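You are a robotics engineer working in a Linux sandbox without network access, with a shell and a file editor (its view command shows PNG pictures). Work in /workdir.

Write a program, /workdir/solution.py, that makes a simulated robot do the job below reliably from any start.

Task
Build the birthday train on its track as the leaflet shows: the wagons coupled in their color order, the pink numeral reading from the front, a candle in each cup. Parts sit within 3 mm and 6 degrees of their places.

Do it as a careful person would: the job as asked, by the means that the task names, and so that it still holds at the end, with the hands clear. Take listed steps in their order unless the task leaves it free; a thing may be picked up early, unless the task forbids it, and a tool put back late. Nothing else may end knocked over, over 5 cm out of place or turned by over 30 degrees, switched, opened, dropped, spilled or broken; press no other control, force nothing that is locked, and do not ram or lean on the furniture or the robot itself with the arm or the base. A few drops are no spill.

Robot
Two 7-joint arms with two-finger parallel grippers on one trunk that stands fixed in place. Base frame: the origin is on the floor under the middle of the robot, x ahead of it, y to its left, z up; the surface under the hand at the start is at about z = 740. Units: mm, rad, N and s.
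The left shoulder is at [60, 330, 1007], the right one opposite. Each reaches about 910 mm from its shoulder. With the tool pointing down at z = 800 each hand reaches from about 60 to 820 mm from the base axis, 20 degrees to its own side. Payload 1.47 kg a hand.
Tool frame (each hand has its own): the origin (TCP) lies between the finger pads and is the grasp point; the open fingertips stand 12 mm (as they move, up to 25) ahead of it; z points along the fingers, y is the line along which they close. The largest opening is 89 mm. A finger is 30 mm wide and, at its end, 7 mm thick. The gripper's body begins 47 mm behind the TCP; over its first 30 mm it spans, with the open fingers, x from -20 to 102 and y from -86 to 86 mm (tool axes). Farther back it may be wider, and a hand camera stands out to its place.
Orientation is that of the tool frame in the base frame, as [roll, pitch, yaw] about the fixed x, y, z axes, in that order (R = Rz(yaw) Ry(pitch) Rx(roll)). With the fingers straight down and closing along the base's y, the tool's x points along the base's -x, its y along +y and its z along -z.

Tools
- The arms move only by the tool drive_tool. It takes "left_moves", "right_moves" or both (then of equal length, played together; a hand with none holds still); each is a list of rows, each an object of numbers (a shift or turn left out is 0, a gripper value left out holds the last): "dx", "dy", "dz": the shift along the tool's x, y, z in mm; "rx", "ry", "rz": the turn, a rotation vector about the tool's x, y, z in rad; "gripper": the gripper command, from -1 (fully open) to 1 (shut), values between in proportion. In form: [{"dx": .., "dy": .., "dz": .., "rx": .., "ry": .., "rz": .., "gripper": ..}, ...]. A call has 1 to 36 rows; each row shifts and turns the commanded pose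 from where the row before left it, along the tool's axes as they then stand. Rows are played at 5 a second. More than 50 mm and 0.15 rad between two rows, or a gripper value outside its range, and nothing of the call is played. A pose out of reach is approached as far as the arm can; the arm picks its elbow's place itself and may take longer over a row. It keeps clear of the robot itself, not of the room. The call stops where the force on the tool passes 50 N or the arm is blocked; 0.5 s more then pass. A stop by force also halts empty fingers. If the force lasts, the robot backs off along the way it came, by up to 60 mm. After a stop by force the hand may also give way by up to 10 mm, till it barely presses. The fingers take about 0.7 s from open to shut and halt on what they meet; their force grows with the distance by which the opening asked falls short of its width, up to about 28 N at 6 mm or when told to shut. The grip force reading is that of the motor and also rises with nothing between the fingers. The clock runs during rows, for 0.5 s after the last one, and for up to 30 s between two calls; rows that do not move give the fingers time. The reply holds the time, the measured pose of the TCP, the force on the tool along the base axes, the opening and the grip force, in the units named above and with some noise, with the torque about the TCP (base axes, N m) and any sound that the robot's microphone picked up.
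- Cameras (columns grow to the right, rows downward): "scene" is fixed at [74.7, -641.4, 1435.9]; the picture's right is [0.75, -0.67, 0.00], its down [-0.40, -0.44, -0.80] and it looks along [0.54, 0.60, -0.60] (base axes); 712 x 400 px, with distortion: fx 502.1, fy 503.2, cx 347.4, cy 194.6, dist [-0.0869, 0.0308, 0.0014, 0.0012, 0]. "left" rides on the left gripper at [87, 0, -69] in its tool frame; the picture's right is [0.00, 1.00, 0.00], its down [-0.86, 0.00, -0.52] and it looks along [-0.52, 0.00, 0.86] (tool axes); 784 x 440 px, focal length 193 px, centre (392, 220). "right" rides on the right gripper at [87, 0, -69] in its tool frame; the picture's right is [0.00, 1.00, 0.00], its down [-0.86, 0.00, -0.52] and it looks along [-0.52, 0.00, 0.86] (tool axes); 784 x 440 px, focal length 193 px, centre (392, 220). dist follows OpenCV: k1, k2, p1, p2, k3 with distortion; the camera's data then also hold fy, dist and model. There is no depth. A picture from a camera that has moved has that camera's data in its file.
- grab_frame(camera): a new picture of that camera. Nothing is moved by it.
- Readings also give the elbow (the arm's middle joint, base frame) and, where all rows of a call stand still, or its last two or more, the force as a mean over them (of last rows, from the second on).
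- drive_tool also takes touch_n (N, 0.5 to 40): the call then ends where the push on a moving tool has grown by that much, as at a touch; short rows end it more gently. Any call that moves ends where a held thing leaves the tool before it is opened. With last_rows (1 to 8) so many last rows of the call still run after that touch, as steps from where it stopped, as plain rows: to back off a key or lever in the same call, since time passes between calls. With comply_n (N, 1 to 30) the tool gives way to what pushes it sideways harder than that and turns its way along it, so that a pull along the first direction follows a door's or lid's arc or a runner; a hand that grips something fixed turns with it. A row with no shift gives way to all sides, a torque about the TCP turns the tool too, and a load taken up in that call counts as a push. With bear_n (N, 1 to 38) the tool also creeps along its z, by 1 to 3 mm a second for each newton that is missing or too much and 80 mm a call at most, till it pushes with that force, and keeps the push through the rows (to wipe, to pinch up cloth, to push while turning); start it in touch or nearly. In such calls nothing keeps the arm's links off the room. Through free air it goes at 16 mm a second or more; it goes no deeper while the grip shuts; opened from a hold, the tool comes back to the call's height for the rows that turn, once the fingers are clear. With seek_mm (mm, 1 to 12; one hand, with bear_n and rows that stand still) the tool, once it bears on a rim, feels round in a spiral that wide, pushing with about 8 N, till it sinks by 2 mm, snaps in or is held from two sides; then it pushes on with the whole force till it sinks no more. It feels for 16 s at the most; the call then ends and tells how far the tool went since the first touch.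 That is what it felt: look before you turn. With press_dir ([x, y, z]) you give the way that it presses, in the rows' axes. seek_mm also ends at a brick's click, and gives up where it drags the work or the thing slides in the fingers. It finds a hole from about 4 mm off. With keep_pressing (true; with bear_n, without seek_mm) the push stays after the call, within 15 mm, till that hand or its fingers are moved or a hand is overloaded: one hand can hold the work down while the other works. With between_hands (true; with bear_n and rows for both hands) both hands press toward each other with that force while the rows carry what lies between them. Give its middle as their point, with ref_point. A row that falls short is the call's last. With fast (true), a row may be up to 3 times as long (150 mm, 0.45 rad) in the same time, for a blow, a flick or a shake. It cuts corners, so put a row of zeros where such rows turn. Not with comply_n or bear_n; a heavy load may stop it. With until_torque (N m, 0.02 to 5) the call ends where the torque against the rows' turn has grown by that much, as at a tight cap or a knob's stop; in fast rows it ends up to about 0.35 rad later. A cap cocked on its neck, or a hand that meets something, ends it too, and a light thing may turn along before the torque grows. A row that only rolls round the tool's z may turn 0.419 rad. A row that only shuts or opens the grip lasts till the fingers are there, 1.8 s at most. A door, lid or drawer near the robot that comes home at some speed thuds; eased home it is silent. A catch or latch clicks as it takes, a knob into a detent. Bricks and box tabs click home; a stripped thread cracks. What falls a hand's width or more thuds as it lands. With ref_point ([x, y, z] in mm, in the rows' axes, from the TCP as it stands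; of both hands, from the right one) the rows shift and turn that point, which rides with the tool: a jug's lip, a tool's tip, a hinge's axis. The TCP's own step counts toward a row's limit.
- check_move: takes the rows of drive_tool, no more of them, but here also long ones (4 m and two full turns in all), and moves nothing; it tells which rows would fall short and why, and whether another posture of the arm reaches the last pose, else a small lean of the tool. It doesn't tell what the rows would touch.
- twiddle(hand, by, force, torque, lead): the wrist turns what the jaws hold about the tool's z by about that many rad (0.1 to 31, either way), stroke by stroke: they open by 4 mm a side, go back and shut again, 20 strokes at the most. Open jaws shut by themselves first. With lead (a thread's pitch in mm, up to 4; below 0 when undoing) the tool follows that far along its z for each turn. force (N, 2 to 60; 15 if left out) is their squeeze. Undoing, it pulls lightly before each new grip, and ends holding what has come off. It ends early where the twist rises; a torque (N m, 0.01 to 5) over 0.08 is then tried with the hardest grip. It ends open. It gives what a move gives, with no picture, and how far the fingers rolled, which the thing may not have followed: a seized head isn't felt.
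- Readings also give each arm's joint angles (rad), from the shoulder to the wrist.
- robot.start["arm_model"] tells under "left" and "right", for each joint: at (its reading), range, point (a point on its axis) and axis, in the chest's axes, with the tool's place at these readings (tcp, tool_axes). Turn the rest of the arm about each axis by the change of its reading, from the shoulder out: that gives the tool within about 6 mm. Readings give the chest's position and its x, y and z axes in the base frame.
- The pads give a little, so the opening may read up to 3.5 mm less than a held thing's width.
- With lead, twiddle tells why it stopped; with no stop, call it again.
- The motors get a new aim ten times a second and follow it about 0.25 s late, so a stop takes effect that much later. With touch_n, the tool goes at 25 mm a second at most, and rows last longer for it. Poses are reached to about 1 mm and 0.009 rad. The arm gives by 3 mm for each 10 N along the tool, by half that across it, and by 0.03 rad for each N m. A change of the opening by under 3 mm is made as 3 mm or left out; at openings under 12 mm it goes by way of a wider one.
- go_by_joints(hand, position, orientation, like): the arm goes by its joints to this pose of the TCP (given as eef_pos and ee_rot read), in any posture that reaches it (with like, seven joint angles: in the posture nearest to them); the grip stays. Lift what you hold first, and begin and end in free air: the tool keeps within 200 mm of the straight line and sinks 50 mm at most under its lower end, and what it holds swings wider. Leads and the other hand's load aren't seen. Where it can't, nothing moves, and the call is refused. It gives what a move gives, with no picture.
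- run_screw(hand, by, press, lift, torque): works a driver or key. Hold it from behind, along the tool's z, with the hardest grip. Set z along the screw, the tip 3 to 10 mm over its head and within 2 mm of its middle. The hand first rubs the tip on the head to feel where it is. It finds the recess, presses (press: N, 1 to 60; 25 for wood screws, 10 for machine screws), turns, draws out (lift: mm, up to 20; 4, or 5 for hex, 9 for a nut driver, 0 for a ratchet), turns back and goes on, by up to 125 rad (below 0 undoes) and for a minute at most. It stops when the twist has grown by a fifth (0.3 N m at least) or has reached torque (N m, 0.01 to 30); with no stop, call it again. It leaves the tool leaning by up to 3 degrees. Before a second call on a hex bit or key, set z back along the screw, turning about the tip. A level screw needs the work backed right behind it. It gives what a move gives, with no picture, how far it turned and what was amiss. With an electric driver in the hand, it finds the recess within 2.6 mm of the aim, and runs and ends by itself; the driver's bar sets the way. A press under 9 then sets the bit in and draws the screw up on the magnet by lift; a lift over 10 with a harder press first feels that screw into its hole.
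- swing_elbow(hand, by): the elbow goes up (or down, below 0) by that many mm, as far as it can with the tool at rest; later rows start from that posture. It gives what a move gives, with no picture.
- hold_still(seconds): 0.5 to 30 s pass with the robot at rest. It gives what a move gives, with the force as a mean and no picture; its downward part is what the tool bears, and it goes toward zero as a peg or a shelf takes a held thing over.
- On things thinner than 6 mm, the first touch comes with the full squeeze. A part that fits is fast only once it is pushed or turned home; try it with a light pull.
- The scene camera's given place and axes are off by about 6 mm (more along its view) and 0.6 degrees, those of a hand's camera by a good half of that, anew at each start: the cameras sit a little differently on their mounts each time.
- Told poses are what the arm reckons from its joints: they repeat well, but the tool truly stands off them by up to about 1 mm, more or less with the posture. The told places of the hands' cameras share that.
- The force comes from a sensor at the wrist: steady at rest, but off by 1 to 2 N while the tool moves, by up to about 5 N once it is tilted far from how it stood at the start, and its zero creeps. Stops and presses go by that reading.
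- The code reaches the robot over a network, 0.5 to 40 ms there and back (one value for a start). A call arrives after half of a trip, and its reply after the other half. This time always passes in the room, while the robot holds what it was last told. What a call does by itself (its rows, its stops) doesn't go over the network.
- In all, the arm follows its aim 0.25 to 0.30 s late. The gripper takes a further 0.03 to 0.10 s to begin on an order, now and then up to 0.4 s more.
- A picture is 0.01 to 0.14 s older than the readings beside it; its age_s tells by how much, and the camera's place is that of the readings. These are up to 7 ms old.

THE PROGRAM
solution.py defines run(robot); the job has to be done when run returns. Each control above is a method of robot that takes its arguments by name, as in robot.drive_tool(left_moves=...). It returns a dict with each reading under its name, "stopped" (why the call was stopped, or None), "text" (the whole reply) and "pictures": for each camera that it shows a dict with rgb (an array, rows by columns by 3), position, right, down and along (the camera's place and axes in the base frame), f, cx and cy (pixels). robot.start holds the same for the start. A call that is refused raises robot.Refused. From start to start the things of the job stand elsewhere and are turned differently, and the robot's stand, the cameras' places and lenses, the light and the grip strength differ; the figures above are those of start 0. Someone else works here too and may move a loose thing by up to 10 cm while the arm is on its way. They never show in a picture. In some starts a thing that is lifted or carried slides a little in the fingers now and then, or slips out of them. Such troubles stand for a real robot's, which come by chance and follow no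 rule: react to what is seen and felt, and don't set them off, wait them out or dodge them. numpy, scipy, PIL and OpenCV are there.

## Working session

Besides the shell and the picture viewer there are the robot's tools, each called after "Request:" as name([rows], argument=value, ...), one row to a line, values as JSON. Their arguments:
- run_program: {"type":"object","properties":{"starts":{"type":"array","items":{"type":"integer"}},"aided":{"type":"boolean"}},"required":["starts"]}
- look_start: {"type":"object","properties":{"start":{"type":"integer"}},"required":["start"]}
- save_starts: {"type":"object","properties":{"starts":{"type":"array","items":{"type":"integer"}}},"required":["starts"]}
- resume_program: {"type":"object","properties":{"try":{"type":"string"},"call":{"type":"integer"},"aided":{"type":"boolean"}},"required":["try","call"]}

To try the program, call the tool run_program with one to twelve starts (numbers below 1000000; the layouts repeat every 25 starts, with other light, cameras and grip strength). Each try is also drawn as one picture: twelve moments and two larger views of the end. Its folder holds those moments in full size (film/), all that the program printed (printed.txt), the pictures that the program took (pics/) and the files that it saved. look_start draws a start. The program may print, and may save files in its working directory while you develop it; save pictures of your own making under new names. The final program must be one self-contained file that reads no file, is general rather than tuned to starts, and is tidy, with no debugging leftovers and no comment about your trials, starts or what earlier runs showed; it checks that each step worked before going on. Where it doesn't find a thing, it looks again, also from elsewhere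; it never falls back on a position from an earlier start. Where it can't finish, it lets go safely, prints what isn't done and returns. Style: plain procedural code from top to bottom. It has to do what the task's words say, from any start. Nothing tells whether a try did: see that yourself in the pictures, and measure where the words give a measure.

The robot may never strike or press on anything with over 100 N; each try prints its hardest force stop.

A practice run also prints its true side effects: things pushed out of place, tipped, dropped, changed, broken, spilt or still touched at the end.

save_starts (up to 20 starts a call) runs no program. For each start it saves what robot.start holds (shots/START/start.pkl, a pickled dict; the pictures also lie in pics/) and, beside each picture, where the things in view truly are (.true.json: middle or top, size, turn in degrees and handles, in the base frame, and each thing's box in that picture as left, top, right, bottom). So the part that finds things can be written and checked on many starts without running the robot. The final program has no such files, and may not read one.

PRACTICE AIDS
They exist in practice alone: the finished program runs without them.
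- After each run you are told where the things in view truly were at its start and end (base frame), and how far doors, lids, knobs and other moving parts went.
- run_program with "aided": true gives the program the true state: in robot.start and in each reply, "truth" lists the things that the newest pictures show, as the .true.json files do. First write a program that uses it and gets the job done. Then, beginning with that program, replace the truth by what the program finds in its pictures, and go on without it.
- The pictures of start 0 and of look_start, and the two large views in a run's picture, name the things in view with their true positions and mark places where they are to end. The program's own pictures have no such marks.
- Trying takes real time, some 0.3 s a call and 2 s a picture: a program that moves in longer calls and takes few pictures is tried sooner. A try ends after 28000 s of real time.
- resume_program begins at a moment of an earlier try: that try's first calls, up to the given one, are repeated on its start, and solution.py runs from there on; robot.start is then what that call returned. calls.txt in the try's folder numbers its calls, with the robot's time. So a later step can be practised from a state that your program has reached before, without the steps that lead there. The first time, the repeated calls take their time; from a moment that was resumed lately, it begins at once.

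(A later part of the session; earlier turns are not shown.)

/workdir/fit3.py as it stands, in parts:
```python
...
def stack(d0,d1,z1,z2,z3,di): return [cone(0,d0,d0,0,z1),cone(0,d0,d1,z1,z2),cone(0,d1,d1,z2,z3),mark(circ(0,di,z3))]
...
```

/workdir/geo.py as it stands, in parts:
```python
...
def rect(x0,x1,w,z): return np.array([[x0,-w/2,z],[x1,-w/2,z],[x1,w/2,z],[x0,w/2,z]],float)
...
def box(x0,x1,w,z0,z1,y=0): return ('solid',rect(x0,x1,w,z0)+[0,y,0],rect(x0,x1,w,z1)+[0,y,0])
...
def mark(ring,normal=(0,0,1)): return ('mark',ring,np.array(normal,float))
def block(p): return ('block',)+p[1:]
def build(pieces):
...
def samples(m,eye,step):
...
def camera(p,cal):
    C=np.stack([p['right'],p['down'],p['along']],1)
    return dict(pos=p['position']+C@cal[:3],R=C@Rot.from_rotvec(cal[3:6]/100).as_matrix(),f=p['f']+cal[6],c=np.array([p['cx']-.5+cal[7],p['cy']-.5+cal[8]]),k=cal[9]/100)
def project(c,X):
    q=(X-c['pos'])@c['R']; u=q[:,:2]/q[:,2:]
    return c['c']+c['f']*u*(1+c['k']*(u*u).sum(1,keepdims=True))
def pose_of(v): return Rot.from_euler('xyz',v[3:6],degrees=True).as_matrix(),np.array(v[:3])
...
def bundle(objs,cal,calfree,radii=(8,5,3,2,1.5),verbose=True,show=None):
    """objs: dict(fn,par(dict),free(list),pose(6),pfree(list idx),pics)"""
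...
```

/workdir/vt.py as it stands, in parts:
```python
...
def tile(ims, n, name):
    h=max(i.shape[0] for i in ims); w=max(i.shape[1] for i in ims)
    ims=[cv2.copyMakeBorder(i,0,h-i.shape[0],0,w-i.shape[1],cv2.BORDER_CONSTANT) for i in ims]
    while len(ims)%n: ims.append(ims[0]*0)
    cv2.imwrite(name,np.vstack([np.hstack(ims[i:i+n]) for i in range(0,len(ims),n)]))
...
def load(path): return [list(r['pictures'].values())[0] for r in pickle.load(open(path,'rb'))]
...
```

Request:
run_program(starts=[15,16,19], aided=true)

```text
start 15: the program ran to its end; ended at 132 s after 134 calls; force stops 0; side effects: none; picture: runs/011_start15/film.png
truly, at the start (base frame, mm): train track middle [502.0, -91.0, 768.0], turned -103.0 degrees; engine boiler middle [545.0, 236.0, 767.0], turned 20.0 degrees; smoke stack middle [529.0, 343.0, 755.0], turned 4.0 degrees; engine cab middle [358.0, 199.0, 763.0], turned -28.0 degrees; purple wagon middle [654.0, 105.0, 755.0], turned -85.0 degrees; blue wagon middle [714.0, 397.0, 755.0], turned -68.0 degrees; orange wagon middle [740.0, 116.0, 755.0], turned -90.0 degrees; number four middle [639.0, -30.0, 772.0], turned -140.0 degrees; candle cup middle [625.0, -193.0, 750.0], turned -66.0 degrees; birthday candle middle [700.0, -231.0, 781.0], turned -76.0 degrees; candle cup middle [627.0, -282.0, 750.0], turned -91.0 degrees; birthday candle middle [713.0, -280.0, 781.0], turned -76.0 degrees; candle cup middle [600.0, -362.0, 750.0], turned -108.0 degrees; birthday candle middle [725.0, -328.0, 781.0], turned -76.0 degrees; candle cup middle [593.0, -443.0, 750.0], turned -28.0 degrees; birthday candle middle [738.0, -377.0, 781.0], turned -76.0 degrees
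truly, at the end (base frame, mm): train track middle [502.0, -91.0, 768.0], turned -103.0 degrees; engine boiler middle [545.0, 236.0, 767.0], turned 20.0 degrees; smoke stack middle [529.0, 343.0, 755.0], turned 4.0 degrees; engine cab middle [358.0, 199.0, 763.0], turned -28.0 degrees; purple wagon middle [654.0, 105.0, 755.0], turned -85.0 degrees; blue wagon middle [714.0, 397.0, 755.0], turned -68.0 degrees; orange wagon middle [740.0, 116.0, 755.0], turned -90.0 degrees; number four middle [639.0, -30.0, 772.0], turned -140.0 degrees; candle cup middle [625.0, -193.0, 750.0], turned -66.0 degrees; birthday candle middle [700.0, -231.0, 781.0], turned -76.0 degrees; candle cup middle [627.0, -282.0, 750.0], turned -91.0 degrees; birthday candle middle [713.0, -280.0, 781.0], turned -76.0 degrees; candle cup middle [600.0, -362.0, 750.0], turned -108.0 degrees; birthday candle middle [725.0, -328.0, 781.0], turned -76.0 degrees; candle cup middle [593.0, -443.0, 750.0], turned -28.0 degrees; birthday candle middle [738.0, -377.0, 781.0], turned -76.0 degrees
{'stopped': None, 'text': 'left hand would fall short: row 2, 3 (row 2: joint 2, 7 at its end (1 is at the shoulder); short by 1.0 mm and 0.96 rad; another posture of the arm reaches the last pose)', 'left hand would fall short': 'row 2, 3 (row 2: joint 2, 7 at its end (1 is at the shoulder); short by 1.0 mm and 0.96 rad; another posture of the arm reaches the last pose)', 'pictures': {}}
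{'stopped': None, 'text': 'every row is in reach', 'every row is in reach': '', 'pictures': {}}
  ! right [576.7  56.  870. ] [-16.1   5.1  -0.6] None
  ! right [547.7  20.5 870. ] [29.5 35.2  0.6] None
  ! right [500.7  37.7 870. ] [ 44.9 -16.1   0.1] None
  ! right [500.7  37.7 830. ] [ 31.8 -12.4  28.2] None
  ! right [500.7  37.7 830. ] [26.5 -9.2 23. ] None
  ! right [585.2 108.2 870. ] [-1.8 -5.1  0.6] None

start 16: the program ran to its end; ended at 129 s after 124 calls; force stops 0; side effects: none; picture: runs/011_start16/film.png
truly, at the start (base frame, mm): train track middle [551.0, -82.0, 768.0], turned -92.0 degrees; engine boiler middle [330.0, 15.0, 767.0], turned 153.0 degrees; smoke stack middle [302.0, 241.0, 755.0], turned 175.0 degrees; engine cab middle [711.0, -108.0, 763.0], turned -13.0 degrees; purple wagon middle [648.0, 84.0, 755.0], turned -89.0 degrees; blue wagon middle [656.0, 273.0, 755.0], turned -85.0 degrees; orange wagon middle [738.0, 124.0, 755.0], turned -94.0 degrees; number four middle [837.0, -365.0, 772.0], turned 168.0 degrees; candle cup middle [736.0, -209.0, 750.0], turned -120.0 degrees; birthday candle middle [703.0, -278.0, 781.0], turned -84.0 degrees; candle cup middle [634.0, -317.0, 750.0], turned -133.0 degrees; birthday candle middle [709.0, -327.0, 781.0], turned -84.0 degrees; candle cup middle [579.0, -388.0, 750.0], turned -126.0 degrees; birthday candle middle [714.0, -377.0, 781.0], turned -84.0 degrees; candle cup middle [610.0, -506.0, 750.0], turned 134.0 degrees; birthday candle middle [720.0, -427.0, 781.0], turned -84.0 degrees
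truly, at the end (base frame, mm): train track middle [551.0, -82.0, 768.0], turned -92.0 degrees; engine boiler middle [330.0, 15.0, 767.0], turned 153.0 degrees; smoke stack middle [302.0, 241.0, 755.0], turned 175.0 degrees; engine cab middle [711.0, -108.0, 763.0], turned -13.0 degrees; purple wagon middle [648.0, 84.0, 755.0], turned -89.0 degrees; blue wagon middle [656.0, 273.0, 755.0], turned -85.0 degrees; orange wagon middle [738.0, 124.0, 755.0], turned -94.0 degrees; number four middle [837.0, -365.0, 772.0], turned 168.0 degrees; birthday candle middle [703.0, -278.0, 781.0], turned -84.0 degrees; candle cup middle [634.0, -317.0, 750.0], turned -133.0 degrees; birthday candle middle [709.0, -327.0, 781.0], turned -84.0 degrees; candle cup middle [579.0, -388.0, 750.0], turned -126.0 degrees; birthday candle middle [714.0, -377.0, 781.0], turned -84.0 degrees; candle cup middle [610.0, -506.0, 750.0], turned 134.0 degrees; birthday candle middle [720.0, -427.0, 781.0], turned -84.0 degrees; bead tube middle [460.0, 600.0, 779.0], turned 0.0 degrees
{'stopped': None, 'text': 'left hand would fall short: row 2, 3 (row 2: joint 2, 7 at its end (1 is at the shoulder); short by 1.0 mm and 0.96 rad; another posture of the arm reaches the last pose)', 'left hand would fall short': 'row 2, 3 (row 2: joint 2, 7 at its end (1 is at the shoulder); short by 1.0 mm and 0.96 rad; another posture of the arm reaches the last pose)', 'pictures': {}}
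{'stopped': None, 'text': 'every row is in reach', 'every row is in reach': '', 'pictures': {}}
  ! right [594.3  69.  870. ] [-7.   2.3  0.2] None
  ! right [594.3  69.  870. ] [ 1.2 -1.8 -7.4] None
  ! right [565.2  33.6 830. ] [-0.7  1.   3. ] None
  ! right [519.2  96.8 870. ] [ 0.9 -9.  -0.9] None
  ! right [519.2  96.8 830. ] [ 2.  -8.2 29. ] None
  ! right [519.2  96.8 830. ] [ 2.2 -7.2 23.6] None
  ! right [521.4  89.6 870. ] [ 1.6 -2.6 -0.2] None
  ! right [595.1  36.8 870. ] [-1.5  3.7 -0.6] None

start 19: the program ran to its end; ended at 141 s after 134 calls; force stops 0; side effects: none; picture: runs/011_start19/film.png
truly, at the start (base frame, mm): train track middle [501.0, -45.0, 768.0], turned -90.0 degrees; engine boiler middle [479.0, 316.0, 767.0], turned -30.0 degrees; smoke stack middle [592.0, -27.0, 755.0], turned 177.0 degrees; engine cab middle [393.0, 187.0, 763.0], turned -137.0 degrees; purple wagon middle [649.0, 183.0, 755.0], turned -93.0 degrees; blue wagon middle [665.0, 326.0, 755.0], turned -85.0 degrees; orange wagon middle [743.0, 90.0, 755.0], turned -87.0 degrees; number four middle [612.0, -446.0, 772.0], turned -19.0 degrees; candle cup middle [631.0, -203.0, 750.0], turned -125.0 degrees; birthday candle middle [759.0, -241.0, 781.0], turned -91.0 degrees; candle cup middle [625.0, -253.0, 750.0], turned -74.0 degrees; birthday candle middle [758.0, -291.0, 781.0], turned -91.0 degrees; candle cup middle [550.0, -347.0, 750.0], turned -67.0 degrees; birthday candle middle [757.0, -341.0, 781.0], turned -91.0 degrees; candle cup middle [605.0, -389.0, 750.0], turned 67.0 degrees; birthday candle middle [756.0, -391.0, 781.0], turned -91.0 degrees
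truly, at the end (base frame, mm): train track middle [501.0, -45.0, 768.0], turned -90.0 degrees; engine boiler middle [479.0, 316.0, 767.0], turned -30.0 degrees; smoke stack middle [592.0, -27.0, 755.0], turned 177.0 degrees; engine cab middle [393.0, 187.0, 763.0], turned -137.0 degrees; purple wagon middle [649.0, 183.0, 755.0], turned -93.0 degrees; blue wagon middle [665.0, 326.0, 755.0], turned -85.0 degrees; orange wagon middle [743.0, 90.0, 755.0], turned -87.0 degrees; number four middle [612.0, -446.0, 772.0], turned -19.0 degrees; candle cup middle [631.0, -203.0, 750.0], turned -125.0 degrees; birthday candle middle [759.0, -241.0, 781.0], turned -91.0 degrees; candle cup middle [625.0, -253.0, 750.0], turned -74.0 degrees; birthday candle middle [758.0, -291.0, 781.0], turned -91.0 degrees; candle cup middle [550.0, -347.0, 750.0], turned -67.0 degrees; birthday candle middle [757.0, -341.0, 781.0], turned -91.0 degrees; candle cup middle [605.0, -389.0, 750.0], turned 67.0 degrees; birthday candle middle [756.0, -391.0, 781.0], turned -91.0 degrees
{'stopped': None, 'text': 'left hand would fall short: row 2, 3 (row 2: joint 2, 7 at its end (1 is at the shoulder); short by 1.0 mm and 0.96 rad; another posture of the arm reaches the last pose)', 'left hand would fall short': 'row 2, 3 (row 2: joint 2, 7 at its end (1 is at the shoulder); short by 1.0 mm and 0.96 rad; another posture of the arm reaches the last pose)', 'pictures': {}}
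{'stopped': None, 'text': 'every row is in reach', 'every row is in reach': '', 'pictures': {}}
  ! left [555.2  94.2 830. ] [ 1.5 -1.4  2.3] None
  ! left [468.   97.3 870. ] [-1.8  1.  -2.3] None
```

```bash
cd /workdir; cat > fit4.py <<'EOF'
from geo import *; from vt import tile
import itertools
def chassis(H=42):
    return [block(box(-52,52,40,22,H-.01)),mark(rect(-52,52,40,H)),mark(rect(-45.6,5.4,23.1,H)),block(box(26,38,12,H,H+15))]
def redmask(p):
    h=cv2.cvtColor(p['rgb'],cv2.COLOR_RGB2HSV).astype(int)
    return ((h[...,0]>170)|(h[...,0]<4))&(h[...,1]>120)
def coarse(p,pose):
    im=cv2.GaussianBlur(p['rgb'].astype(np.float32),(0,0),1.2); g=np.sqrt((cv2.Sobel(im,-1,1,0)**2+cv2.Sobel(im,-1,0,1)**2).sum(2)); g=np.minimum(g,120)*cv2.dilate(redmask(p).astype(np.uint8),np.ones((3,3)))
    c=camera(p,np.zeros(10)); m=build(chassis()); R,T=pose_of(pose); ei,t=samples(m,(c['pos']-T)@R,3); P=(m['a'][ei]+t[:,None]*(m['b'][ei]-m['a'][ei]))@R.T+T
    best=(-1,)
    for d in itertools.product(np.arange(-14,15,1.),np.arange(-14,15,1.),np.arange(-9,10,3.)):
        u=np.clip(np.round(project(c,P+d)).astype(int),0,[783,439]); s=g[u[:,1],u[:,0]].mean()
        if s>best[0]: best=(s,d)
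    return np.array(best[1])
out=[]
for s in (15,16,19):
    D=pickle.load(open(f'runs/011_start{s}/log.pkl','rb')); tr=D['truth']['train track']; a=np.radians(tr['yaw'])
    pose=[tr['centre'][0]-165*np.cos(a),tr['centre'][1]-165*np.sin(a),740,0,0,tr['yaw']]
    for h in ('left','right'):
        pics=[r['pictures'][h] for r in D[h][5:]]
        offs=[-coarse(p,pose)@np.stack([p['right'],p['down'],p['along']],1) for p in pics]
        cal=np.zeros(10); cal[:3]=np.median(offs,0)
        o=dict(fn=chassis,par=dict(H=42),free=[],pose=list(pose),pfree=[0,1,5],pics=pics)
        bundle([o],cal,[0,1,2,3,4,5],radii=(5,3,2),verbose=False); o['free']=['H']; print(s,h,np.round(pose,1)); bundle([o],cal,[0,1,2,3,4,5],radii=(2,1.5))
        out.append(dict(start=s,hand=h,cal=cal,fingers=D[h][:5],rest=D[h][5:]))
pickle.dump(out,open('cals.pkl','wb'))
EOF
time python3 fit4.py
```

```text
15 left [ 539.1   69.8  740.     0.     0.  -103. ]
cal 0:-2.13±0.20 1:1.30±0.13 2:3.01±0.12 3:-0.23±0.07 4:-0.88±0.20 5:0.43±0.20
chassis p0:537.79±0.02 p1:69.19±0.02 p5:-102.79±0.15 | H=42.23±0.12
med res [0.28 0.29 0.23 0.19 0.12 0.16 0.3  0.21 0.18]
15 right [ 539.1   69.8  740.     0.     0.  -103. ]
cal 0:4.55±0.14 1:3.13±0.17 2:1.63±0.17 3:0.49±0.07 4:-0.38±0.10 5:-1.12±0.09
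chassis p0:537.78±0.03 p1:69.18±0.03 p5:-102.35±0.07 | H=42.25±0.17
med res [0.24 0.25 0.23 0.18 0.38 0.25 0.32 0.36 0.54]
16 left [556.8  82.9 740.    0.    0.  -92. ]
cal 0:2.37±0.17 1:-2.42±0.13 2:-9.61±0.10 3:0.03±0.07 4:0.59±0.15 5:-0.37±0.17
chassis p0:555.40±0.02 p1:83.31±0.02 p5:-91.20±0.13 | H=41.14±0.09
med res [0.13 0.13 0.16 0.18 0.13 0.1  0.12 0.13 0.23]
16 right [556.8  82.9 740.    0.    0.  -92. ]
cal 0:0.37±0.23 1:-4.56±0.17 2:0.88±0.14 3:-0.09±0.09 4:-2.20±0.21 5:0.83±0.28
chassis p0:556.29±0.03 p1:81.50±0.03 p5:-92.34±0.20 | H=42.51±0.13
med res [0.16 0.26 0.19 0.18 0.14 0.17 0.21]
19 left [501. 120. 740.   0.   0. -90.]
cal 0:-1.09±0.20 1:-0.06±0.16 2:-4.88±0.13 3:-0.23±0.08 4:0.56±0.18 5:0.17±0.21
chassis p0:499.47±0.02 p1:119.33±0.03 p5:-89.65±0.15 | H=41.49±0.13
med res [0.25 0.3  0.21 0.3  0.19 0.22 0.34 0.27 0.36]
19 right [501. 120. 740.   0.   0. -90.]
cal 0:2.70±0.11 1:0.04±0.12 2:2.30±0.10 3:-0.58±0.06 4:0.17±0.12 5:0.08±0.15
chassis p0:500.06±0.01 p1:119.53±0.02 p5:-89.33±0.11 | H=42.00±0.11
med res [0.15 0.18 0.2  0.24 0.12 0.11 0.11 0.15 0.1 ]
real	0m11.759s
user	0m13.594s
sys	0m0.485s
```

```bash
cd /workdir && ls -la && cat lib0.py lib1.py vt.py
```

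```text
total 83512
drwxr-xr-x  8 agent agent     4096 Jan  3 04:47 .
drwxr-xr-x 22 root  root      4096 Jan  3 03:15 ..
drwxr-xr-x  2 agent agent     4096 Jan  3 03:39 __pycache__
-rw-r--r--  1 agent agent 85439294 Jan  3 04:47 cals.pkl
-rw-r--r--  1 agent agent     1476 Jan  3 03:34 fit1.py
-rw-r--r--  1 agent agent      975 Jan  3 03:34 fit2.py
-rw-r--r--  1 agent agent     2631 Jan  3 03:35 fit3.py
-rw-r--r--  1 agent agent     1805 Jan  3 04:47 fit4.py
-rw-r--r--  1 agent agent     7304 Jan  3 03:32 geo.py
-rw-r--r--  1 agent agent     1830 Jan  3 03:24 lib0.py
-rw-r--r--  1 agent agent     2692 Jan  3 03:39 lib1.py
drwxr-xr-x  2 agent agent     4096 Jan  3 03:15 pics
drwxr-xr-x 18 agent agent     4096 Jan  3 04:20 runs
drwxr-xr-x 27 agent agent     4096 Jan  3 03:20 shots
-rw-r--r--  1 agent agent     1575 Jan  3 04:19 solution.py
drwxr-xr-x  3 agent agent     4096 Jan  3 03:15 start0
drwxr-xr-x  2 agent agent     4096 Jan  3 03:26 view
-rw-r--r--  1 agent agent     2080 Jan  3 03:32 vt.py
import numpy as np, pickle, time
from scipy.spatial.transform import Rotation as Rot
def rpy(e): return Rot.from_euler('xyz', e).as_matrix()
def down(yaw=0., pitch=0.):
    "yaw=0: camera on the robot's side"
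    return Rot.from_euler('z', yaw, degrees=True).as_matrix() @ Rot.from_euler('y', -pitch, degrees=True).as_matrix() @ np.diag([-1., 1, -1])
class Arm:
    def __init__(s, robot):
        s.r = robot; s.last = robot.start; s.log=[]
    def pose(s, h):
        return np.array(s.last[h+'_eef_pos']), rpy(s.last[h+'_ee_rot'])
    def rows(s, h, p, R, step=45., grip=None):
        p0, R0 = s.pose(h)
        p = np.array(p, float)
        rv = Rot.from_matrix(R0.T @ R).as_rotvec()
        n = int(max(1, np.ceil(np.linalg.norm(p-p0)/step), np.ceil(np.linalg.norm(rv)/0.14)))
        rows = []
        for i in range(n):
            Ri = R0 @ Rot.from_rotvec(rv*i/n).as_matrix()
            d = Ri.T @ (p-p0)/n
            row = dict(dx=d[0], dy=d[1], dz=d[2], rx=rv[0]/n, ry=rv[1]/n, rz=rv[2]/n)
            row = {k: float(v) for k, v in row.items()}
            if grip is not None: row['gripper'] = grip
            rows.append(row)
        return rows
    def move(s, h, p, R, step=45., grip=None, **kw):
        rows = s.rows(h, p, R, step, grip)
        for i in range(0, len(rows), 36):
            s.last = s.r.drive_tool(**{h+'_moves': rows[i:i+36]}, **kw)
        q, Q = s.pose(h)
        print('move', h, np.round(p,1), 'err', np.round(q-p,2), np.round(Rot.from_matrix(Q@R.T).as_rotvec(),4), s.last['stopped'], s.last['clock'], list(s.last.get('pictures',{})))
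        return s.last
    def snap(s, h):
        r = s.r.grab_frame(camera=h)
        s.log.append(r)
        return r
CAM = np.array([87., 0, -69]); 
def cam_at(c, R):
    "TCP position for the camera at c"
    return np.array(c, float) - R @ CAM
from lib0 import *
def tip(g): return 25.4-55+np.sqrt(55**2-((g-18)/2)**2)
def gcmd(gap): return float(np.clip(1-gap/44.4,-1,1))
class Arm2(Arm):
    def __init__(s, robot):
        Arm.__init__(s, robot); s.cmd={h:s.meas(h) for h in ('left','right')}
    def meas(s,h): return Arm.pose(s,h)
    def pose(s,h): return s.cmd[h]
    def move(s,h,p,R=None,step=45.,grip=None,quiet=True,**kw):
        p=np.array(p,float); p0,R0=s.cmd[h]; R=R0 if R is None else R
        rows=s.rows(h,p,R,step,grip)
        for i in range(0,len(rows),36):
            s.last=s.r.drive_tool(**{h+'_moves':rows[i:i+36]},**kw)
            if s.last['stopped']: break
        q,Q=s.meas(h)
        if s.last['stopped'] and 'touch_n' in kw:
            d=(p-p0)/np.linalg.norm(p-p0); s.cmd[h]=(p0+d*(d@(q-p0)),R)
        elif s.last['stopped'] or np.linalg.norm(q-p)>3 or 'bear_n' in kw:
            print('  !',h,np.round(p,1),np.round(q-p,1),s.last['stopped']); s.cmd[h]=(q,Q)
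        else: s.cmd[h]=(p,R)
        return q
    def up(s,h,z): p=s.cmd[h][0].copy(); p[2]=z; return s.move(h,p)
    def grip(s,h,gap):
        s.last=s.r.drive_tool(**{h+'_moves':[dict(gripper=gcmd(gap))]}); return s.last[h+'_finger_gap'],s.last[h+'_grasp_force']
    def truth(s,name,cam='scene'):
        return [(t['centre'],t['yaw'],t['tilt']) for t in s.r.grab_frame(camera=cam)['truth'] if t['name']==name]
    def pick(s,h,xy,ztip,w,R,zs=880):
        s.up(h,zs); p=np.array([xy[0],xy[1],ztip+tip(w)])
        s.move(h,[p[0],p[1],zs],R,grip=gcmd(w+20)); s.move(h,p,R); q=s.meas(h)[0]; print('pick',np.round(q-p,1),s.grip(h,0),s.last[h+'_force']); s.snap(h)
        s.up(h,zs); print(' lifted',s.last[h+'_finger_gap'],s.last[h+'_force']); s.snap(h); return p
    def taps(s,h,p,R,entry,offs,depth=4):
        "p: TCP when seated; entry: height of first contact over that"
        p=np.array(p,float); s.move(h,[p[0],p[1],s.cmd[h][0][2]],R)
        for o in offs:
            a=p+[o[0],o[1],entry+3]; q0=s.move(h,a,R); q=s.move(h,a-[0,0,3+depth],R,step=1.5,touch_n=2.5)
            print('  tap',o,'above',np.round(q0-p,1),'end',np.round(q-p,1),'F',s.last[h+'_force'],'STOP' if s.last['stopped'] else 'free'); s.move(h,a,R)
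    def seat(s,h,p,R,entry,w,zs=880):
        p=np.array(p,float)
        for o in [(0,0),(0,0),(.5,0),(-.5,0),(0,.5),(0,-.5),(1,0),(-1,0),(0,1),(0,-1)]:
            a=p+[o[0],o[1],entry+3]; q=s.move(h,a,R); a[:2]-=(q-a)[:2]*.5; s.move(h,a,R); q=s.move(h,[a[0],a[1],p[2]-4],R,step=2,touch_n=4)
            print('  seat',o,np.round(q-p,1),s.last[h+'_force'],bool(s.last['stopped']))
            if q[2]-p[2]<entry-4: break
            s.move(h,a,R)
        s.snap(h); s.grip(h,w+12); s.up(h,zs); s.snap(h)
import cv2, numpy as np, pickle
def tile(ims, n, name):
    h=max(i.shape[0] for i in ims); w=max(i.shape[1] for i in ims)
    ims=[cv2.copyMakeBorder(i,0,h-i.shape[0],0,w-i.shape[1],cv2.BORDER_CONSTANT) for i in ims]
    while len(ims)%n: ims.append(ims[0]*0)
    cv2.imwrite(name,np.vstack([np.hstack(ims[i:i+n]) for i in range(0,len(ims),n)]))
def bgr(p): return np.ascontiguousarray(p['rgb'][:,:,::-1])
def proj(p, X):
    d=np.asarray(X,float)-p['position']
    z=d@p['along']
    return np.stack([p['cx']+p['f']*(d@p['right'])/z, p['cy']+p['f']*(d@p['down'])/z],-1)
def ortho(p, o, u, v, w, h, s):
    "plane view centred on o; u to the right, v up; w,h in mm; s px/mm"
    a,b=np.meshgrid((np.arange(int(w*s))+.5)/s-w/2, h/2-(np.arange(int(h*s))+.5)/s)
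    X=np.array(o,float)+a[...,None]*np.array(u,float)+b[...,None]*np.array(v,float)
    q=proj(p,X).astype(np.float32)-0.5
    return cv2.remap(bgr(p),q[...,0],q[...,1],cv2.INTER_CUBIC)
def crop(p, X, w, h, s, flip=True):
    c=proj(p,X)
    M=np.array([[s,0,w*s/2-s*c[0]],[0,s,h*s/2-s*c[1]]])
    im=cv2.warpAffine(bgr(p),M,(int(w*s),int(h*s)),flags=cv2.INTER_CUBIC)
    return im[::-1,::-1].copy() if flip else im
def load(path): return [list(r['pictures'].values())[0] for r in pickle.load(open(path,'rb'))]
def grid(im, w, h, s, step=10):
    im=im.copy(); ov=im.copy()
    for a in range(-int(w/2)//step*step, int(w/2)+1, step):
        x=int(round((a+w/2)*s)); cv2.line(ov,(x,0),(x,im.shape[0]),(255,255,255),1)
    for b in range(-int(h/2)//step*step, int(h/2)+1, step):
        y=int(round((h/2-b)*s)); cv2.line(ov,(0,y),(im.shape[1],y),(255,255,255),1)
    im=cv2.addWeighted(im,.7,ov,.3,0)
    for a in range(-int(w/2)//step*step, int(w/2)+1, step):
        cv2.putText(im,str(a),(int((a+w/2)*s)+2,12),0,.38,(0,255,255),1)
    for b in range(-int(h/2)//step*step, int(h/2)+1, step):
        cv2.putText(im,str(b),(2,int((h/2-b)*s)-2),0,.38,(0,255,255),1)
    return im
def og(p,o,u,v,w,h,s): return grid(ortho(p,o,u,v,w,h,s),w,h,s)
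def dirn(d): return np.array([np.cos(np.radians(d)),np.sin(np.radians(d)),0])
```

```bash
cd /workdir && cat geo.py && cat fit4.py && cat solution.py && ls runs
```

```text
import numpy as np, cv2, pickle
from scipy.spatial.transform import Rotation as Rot
from scipy.optimize import least_squares
from scipy.ndimage import gaussian_filter1d
def rect(x0,x1,w,z): return np.array([[x0,-w/2,z],[x1,-w/2,z],[x1,w/2,z],[x0,w/2,z]],float)
def circ(x,d,z,n=32,y=0):
    a=np.arange(n)*2*np.pi/n
    return np.stack([x+d/2*np.cos(a),y+d/2*np.sin(a),np.full(n,float(z))],1)
def box(x0,x1,w,z0,z1,y=0): return ('solid',rect(x0,x1,w,z0)+[0,y,0],rect(x0,x1,w,z1)+[0,y,0])
def cone(x,d0,d1,z0,z1,n=32): return ('solid',circ(x,d0,z0,n),circ(x,d1,z1,n))
def xcyl(x0,x1,d,z,n=48): return ('solid',circ(0,d,x0,n)[:,[2,0,1]]+[0,0,z],circ(0,d,x1,n)[:,[2,0,1]]+[0,0,z])
def ycyl(x,y0,y1,d,z,n=32): return ('solid',circ(0,d,y0,n)[:,[1,2,0]]+[x,0,z],circ(0,d,y1,n)[:,[1,2,0]]+[x,0,z])
def slab(poly,t):
    p=np.array(poly,float); f=lambda y: np.stack([p[:,0],np.full(len(p),y),p[:,1]],1)
    return ('solid',f(-t/2),f(t/2))
def mark(ring,normal=(0,0,1)): return ('mark',ring,np.array(normal,float))
def block(p): return ('block',)+p[1:]
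def build(pieces):
    E=[];planes=[]
    for k,(kind,A,B) in enumerate(pieces):
        if kind=='mark':
            for i in range(len(A)): E.append((A[i],A[(i+1)%len(A)],B,B,1,k))
            continue
        c=np.vstack([A,B]).mean(0); n=len(A)
        def nrm(P):
            m=P.mean(0); v=np.cross(P-m,np.roll(P,-1,0)-m).sum(0); v/=np.linalg.norm(v)
            if v@(m-c)<0: v=-v
            return np.r_[v,v@m]
        fa,fb=nrm(A),nrm(B)
        fs=[nrm(np.array([A[i],A[(i+1)%n],B[(i+1)%n],B[i]])) for i in range(n)]
        planes.append(np.array([fa,fb]+fs))
        if kind=='block': continue
        for i in range(n):
            j=(i+1)%n
            for a,b,f,g in ((A[i],A[j],fa,fs[i]),(B[i],B[j],fb,fs[i]),(A[i],B[i],fs[i],fs[i-1])):
                E.append((a,b,f[:3],g[:3],f[:3]@g[:3]<0.8,k))
    m=dict(zip(['a','b','n1','n2','sharp','piece'],[np.array(x) for x in zip(*E)]))
    m['planes']=planes
    return m
def verts(pieces):
    a=[];b=[]
    for kind,A,B in pieces:
        if kind=='mark': a.append(A); b.append(np.roll(A,-1,0))
        elif kind=='solid':
            a.append(np.stack([A,B,A],1).reshape(-1,3)); b.append(np.stack([np.roll(A,-1,0),np.roll(B,-1,0),B],1).reshape(-1,3))
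    return np.vstack(a),np.vstack(b)
def hidden(planes,P,eye):
    d=eye-P; d/=np.linalg.norm(d,axis=1)[:,None]; out=np.zeros(len(P),bool)
    for pl in planes:
        den=d@pl[:,:3].T; num=pl[:,3]-0.05-P@pl[:,:3].T
        with np.errstate(all='ignore'): t=num/den
        lo=np.where(den<0,t,0).max(1); hi=np.where(den>=0,t,1e9).min(1)
        out|=hi>np.maximum(lo,0)+0.02
    return out
def samples(m,eye,step):
    mid=(m['a']+m['b'])/2; v=eye-mid; v/=np.linalg.norm(v,axis=1)[:,None]
    f1=(v*m['n1']).sum(1); f2=(v*m['n2']).sum(1)
    ok=((f1>0)!=(f2>0))|((f1>0.12)&(f2>0.12)&(m['sharp']>0))
    e=np.nonzero(ok)[0]; L=np.linalg.norm(m['b'][e]-m['a'][e],axis=1)
    k=np.maximum(1,np.round(L/step)).astype(int)
    ei=np.repeat(e,k); t=np.concatenate([(np.arange(i)+.5)/i for i in k])
    P=m['a'][ei]+t[:,None]*(m['b'][ei]-m['a'][ei])
    vis=~hidden(m['planes'],P,eye)
    return ei[vis],t[vis]
def camera(p,cal):
    C=np.stack([p['right'],p['down'],p['along']],1)
    return dict(pos=p['position']+C@cal[:3],R=C@Rot.from_rotvec(cal[3:6]/100).as_matrix(),f=p['f']+cal[6],c=np.array([p['cx']-.5+cal[7],p['cy']-.5+cal[8]]),k=cal[9]/100)
def project(c,X):
    q=(X-c['pos'])@c['R']; u=q[:,:2]/q[:,2:]
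    return c['c']+c['f']*u*(1+c['k']*(u*u).sum(1,keepdims=True))
def pose_of(v): return Rot.from_euler('xyz',v[3:6],degrees=True).as_matrix(),np.array(v[:3])
def measure(img,u,n,r,thr=6):
    s=np.arange(-r-2,r+2.01,.25); t=np.stack([-n[:,1],n[:,0]],1); prof=0
    for o in (-1,0,1):
        q=(u[:,None]+s[None,:,None]*n[:,None]+o*t[:,None]).astype(np.float32)
        prof=prof+cv2.remap(img,q[...,0],q[...,1],cv2.INTER_CUBIC)/3
    g=np.linalg.norm(gaussian_filter1d(prof,2.4,axis=1,order=1),axis=2)*4
    pk=(g[:,1:-1]>g[:,:-2])&(g[:,1:-1]>=g[:,2:])&(np.abs(s[1:-1])<=r)
    sc=np.where(pk,np.sqrt(g[:,1:-1])*np.exp(-.5*(s[1:-1]/(.7*r))**2),0); i=sc.argmax(1)+1; k=np.arange(len(u))
    a,b,c=g[k,i-1],g[k,i],g[k,i+1]
    off=s[i]+.25*.5*(a-c)/np.minimum(a-2*b+c,-1e-6)
    return off,(sc.max(1)>0)&(b>thr),b
def free_px(p,u):
    x,y=np.abs(u[:,0]-392),u[:,1]
    return (x<300)&(y>4)&((y<245)|((x<70)&(y<345)))
def bundle(objs,cal,calfree,radii=(8,5,3,2,1.5),verbose=True,show=None):
    """objs: dict(fn,par(dict),free(list),pose(6),pfree(list idx),pics)"""
    def pack(): return np.array([cal[i] for i in calfree]+[x for o in objs for x in [o['pose'][i] for i in o['pfree']]+[o['par'][k] for k in o['free']]],float)
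    def unpack(x):
        x=list(x)
        for i in calfree: cal[i]=x.pop(0)
        for o in objs:
            for i in o['pfree']: o['pose'][i]=x.pop(0)
            for k in o['free']: o['par'][k]=x.pop(0)
    x0=pack()
    for r in radii:
        obs=[]
        for o in objs:
            m=build(o['fn'](**o['par'])); R,T=pose_of(o['pose']); ob=[]
            for p in o['pics']:
                c=camera(p,cal); ei,t=samples(m,(c['pos']-T)@R,1.5)
                d=m['b'][ei]-m['a'][ei]; P=m['a'][ei]+t[:,None]*d; d=d/np.linalg.norm(d,axis=1)[:,None]
                u=project(c,P@R.T+T); tg=project(c,(P+.1*d)@R.T+T)-u; ln=np.linalg.norm(tg,axis=1); tg/=ln[:,None]
                n=np.stack([-tg[:,1],tg[:,0]],1)
                off,ok,g=measure(p['rgb'].astype(np.float32),u,n,r)
                ok&=free_px(p,u)&(ln>.03)
                ob.append((p,ei[ok],t[ok],(u+off[:,None]*n)[ok],n[ok],np.minimum(1,g[ok]/25),m['piece'][ei[ok]]))
            obs.append(ob)
        def res(x,split=False):
            unpack(x); out=[]
            for o,ob in zip(objs,obs):
                a,b=verts(o['fn'](**o['par'])); R,T=pose_of(o['pose'])
                for p,ei,t,u,n,w,_ in ob:
                    out.append(((project(camera(p,cal),(a[ei]+t[:,None]*(b[ei]-a[ei]))@R.T+T)-u)*n).sum(1)*w)
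            return out if split else np.concatenate(out+[(x-x0)*.1])
        s=least_squares(res,pack(),loss='cauchy',f_scale=max(.25,r/6),max_nfev=12,x_scale=1.0); unpack(s.x)
    rs=res(s.x,True)
    if verbose:
        sd=iter(np.sqrt(np.diag(np.linalg.inv(s.jac.T@s.jac)))*.5)
        print('cal',' '.join(f'{i}:{cal[i]:.2f}±{next(sd):.2f}' for i in calfree))
        for o in objs:
            print(o['fn'].__name__,' '.join(f"p{i}:{o['pose'][i]:.2f}±{next(sd):.2f}" for i in o['pfree']),'|',' '.join(f"{k}={o['par'][k]:.2f}±{next(sd):.2f}" for k in o['free']))
        print('med res',np.round([np.median(np.abs(r)) if len(r) else -1 for r in rs],2))
    return obs
def overlay(o,p,cal,size=380,s=None):
    m=build(o['fn'](**o['par'])); R,T=pose_of(o['pose']); c=camera(p,cal)
    ei,t=samples(m,(c['pos']-T)@R,1.); P=m['a'][ei]+t[:,None]*(m['b'][ei]-m['a'][ei]); u=project(c,P@R.T+T)
    k=(u[:,0]>0)&(u[:,0]<784)&(u[:,1]>0)&(u[:,1]<440); u=u[k]
    ce=(u.max(0)+u.min(0))/2; s=s or size/(np.ptp(u,axis=0).max()+14)
    M=np.array([[-s,0,size/2+s*ce[0]],[0,-s,size/2+s*ce[1]]])
    im=cv2.warpAffine(np.ascontiguousarray(p['rgb'][:,:,::-1]),M,(size,size),flags=cv2.INTER_CUBIC)
    for q in u@M[:,:2].T+M[:,2]: cv2.circle(im,(int(q[0]*16),int(q[1]*16)),10,(0,255,0),-1,cv2.LINE_AA,4)
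    return im
from geo import *; from vt import tile
import itertools
def chassis(H=42):
    return [block(box(-52,52,40,22,H-.01)),mark(rect(-52,52,40,H)),mark(rect(-45.6,5.4,23.1,H)),block(box(26,38,12,H,H+15))]
def redmask(p):
    h=cv2.cvtColor(p['rgb'],cv2.COLOR_RGB2HSV).astype(int)
    return ((h[...,0]>170)|(h[...,0]<4))&(h[...,1]>120)
def coarse(p,pose):
    im=cv2.GaussianBlur(p['rgb'].astype(np.float32),(0,0),1.2); g=np.sqrt((cv2.Sobel(im,-1,1,0)**2+cv2.Sobel(im,-1,0,1)**2).sum(2)); g=np.minimum(g,120)*cv2.dilate(redmask(p).astype(np.uint8),np.ones((3,3)))
    c=camera(p,np.zeros(10)); m=build(chassis()); R,T=pose_of(pose); ei,t=samples(m,(c['pos']-T)@R,3); P=(m['a'][ei]+t[:,None]*(m['b'][ei]-m['a'][ei]))@R.T+T
    best=(-1,)
    for d in itertools.product(np.arange(-14,15,1.),np.arange(-14,15,1.),np.arange(-9,10,3.)):
        u=np.clip(np.round(project(c,P+d)).astype(int),0,[783,439]); s=g[u[:,1],u[:,0]].mean()
        if s>best[0]: best=(s,d)
    return np.array(best[1])
out=[]
for s in (15,16,19):
    D=pickle.load(open(f'runs/011_start{s}/log.pkl','rb')); tr=D['truth']['train track']; a=np.radians(tr['yaw'])
    pose=[tr['centre'][0]-165*np.cos(a),tr['centre'][1]-165*np.sin(a),740,0,0,tr['yaw']]
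    for h in ('left','right'):
        pics=[r['pictures'][h] for r in D[h][5:]]
        offs=[-coarse(p,pose)@np.stack([p['right'],p['down'],p['along']],1) for p in pics]
        cal=np.zeros(10); cal[:3]=np.median(offs,0)
        o=dict(fn=chassis,par=dict(H=42),free=[],pose=list(pose),pfree=[0,1,5],pics=pics)
        bundle([o],cal,[0,1,2,3,4,5],radii=(5,3,2),verbose=False); o['free']=['H']; print(s,h,np.round(pose,1)); bundle([o],cal,[0,1,2,3,4,5],radii=(2,1.5))
        out.append(dict(start=s,hand=h,cal=cal,fingers=D[h][:5],rest=D[h][5:]))
pickle.dump(out,open('cals.pkl','wb'))
import sys, os
sys.path.insert(0, '/workdir')
from lib1 import *
def run(robot):
    a = Arm2(robot); L='left'; Rr='right'
    T={t['name']:t for t in robot.start['truth']}
    tr=T['train track']; u=np.array([np.cos(np.radians(tr['yaw'])),np.sin(np.radians(tr['yaw'])),0]); ch=np.array(tr['centre'])-165*u
    park={'left':[330,480,1000],'right':[330,-480,1000]}
    for h in park: a.move(h,park[h],down())
    r=robot.check_move(left_moves=[dict(dx=-100,dz=100),dict(rz=1.5),dict(rz=-3),dict(dx=600)]); print({k:v for k,v in r.items() if k!='truth'})
    r=robot.check_move(left_moves=[dict(dx=-100,dz=100)]); print({k:v for k,v in r.items() if k!='truth'})
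    out={'truth':T}
    for h,s in ((L,1),(Rr,-1)):
        a.log=[]
        a.move(h,[330,s*250,950],down())
        for g in (88.8,66,44,22,8):
            a.grip(h,g); a.move(h,a.cmd[h][0]); r=a.snap(h); r['state']=dict(a.last)
        a.grip(h,88.8)
        b=np.degrees(np.arctan2(ch[1]-s*330,ch[0]-60))
        for yaw,dist,z,pitch in [(0,-60,830,0),(0,0,830,30),(60,-40,830,0),(120,-50,830,0),(180,-50,830,0),(240,-40,830,0),(180,-80,860,-20),(90,-60,880,0),(0,-60,900,0)]:
            y=b+s*yaw; p=np.array([ch[0],ch[1],z])-dist*np.array([np.cos(np.radians(y)),np.sin(np.radians(y)),0])
            if np.hypot(p[0]-60,p[1]-s*330)>700: continue
            a.up(h,870); a.move(h,[p[0],p[1],870],down(y,pitch)); a.move(h,p); a.move(h,p); r=a.snap(h); r['state']=dict(a.last)
        a.up(h,900); a.move(h,park[h],down(s*90)); a.move(h,park[h],down()); out[h]=a.log
    pickle.dump(out, open('log.pkl','wb'))
002_start1
004_start0
005_start0
006_start0
007_start0
008_start0
009_start0
010_start1
010_start2
010_start3
010_start4
010_start6
010_start7
011_start15
011_start16
011_start19
```

View /workdir/start0/pics/000_scene.png

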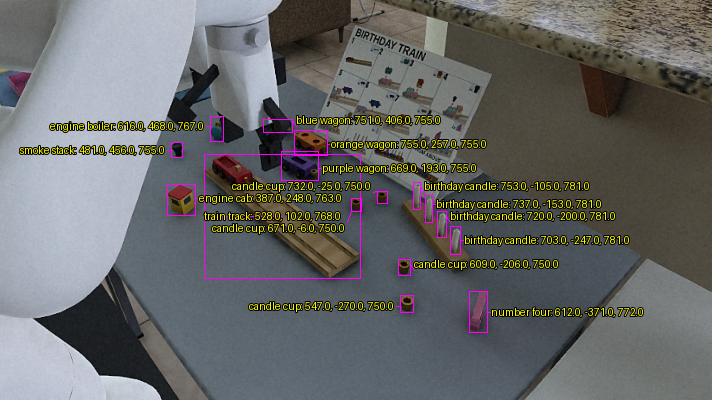

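```bash
cd /workdir && cat > f1.py <<'E'
from geo import *; from vt import *
D=pickle.load(open('cals.pkl','rb'))
d=D[0]
ims=[bgr(r['pictures'][d['hand']]) for r in d['fingers']]
tile([ims[0],ims[2],ims[3],ims[4]],2,'view/f.png')
for d in D: print(d['start'],d['hand'],np.round(d['cal'],2),[r['state'][d['hand']+'_finger_gap'] for r in d['fingers']], d['fingers'][0]['pictures'][d['hand']]['f'], d['fingers'][0]['pictures'][d['hand']].keys())
E
python3 f1.py
```

```text
15 left [-2.13  1.3   3.01 -0.23 -0.88  0.43  0.    0.    0.    0.  ] [88.8, 66.0, 44.0, 22.0, 8.0] 192.9 dict_keys(['position', 'right', 'down', 'along', 'f', 'cx', 'cy', 'age_s', 'rgb'])
15 right [ 4.55  3.13  1.63  0.49 -0.38 -1.12  0.    0.    0.    0.  ] [88.8, 66.0, 44.0, 22.0, 8.0] 192.9 dict_keys(['position', 'right', 'down', 'along', 'f', 'cx', 'cy', 'age_s', 'rgb'])
16 left [ 2.37 -2.42 -9.61  0.03  0.59 -0.37  0.    0.    0.    0.  ] [88.7, 66.1, 43.9, 22.0, 7.9] 192.9 dict_keys(['position', 'right', 'down', 'along', 'f', 'cx', 'cy', 'age_s', 'rgb'])
16 right [ 0.37 -4.56  0.88 -0.09 -2.2   0.83  0.    0.    0.    0.  ] [88.7, 66.1, 43.9, 22.0, 7.9] 192.9 dict_keys(['position', 'right', 'down', 'along', 'f', 'cx', 'cy', 'age_s', 'rgb'])
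19 left [-1.09 -0.06 -4.88 -0.23  0.56  0.17  0.    0.    0.    0.  ] [88.7, 66.0, 44.0, 21.9, 8.0] 192.9 dict_keys(['position', 'right', 'down', 'along', 'f', 'cx', 'cy', 'age_s', 'rgb'])
19 right [ 2.7   0.04  2.3  -0.58  0.17  0.08  0.    0.    0.    0.  ] [88.7, 66.0, 44.0, 21.9, 8.0] 192.9 dict_keys(['position', 'right', 'down', 'along', 'f', 'cx', 'cy', 'age_s', 'rgb'])
```

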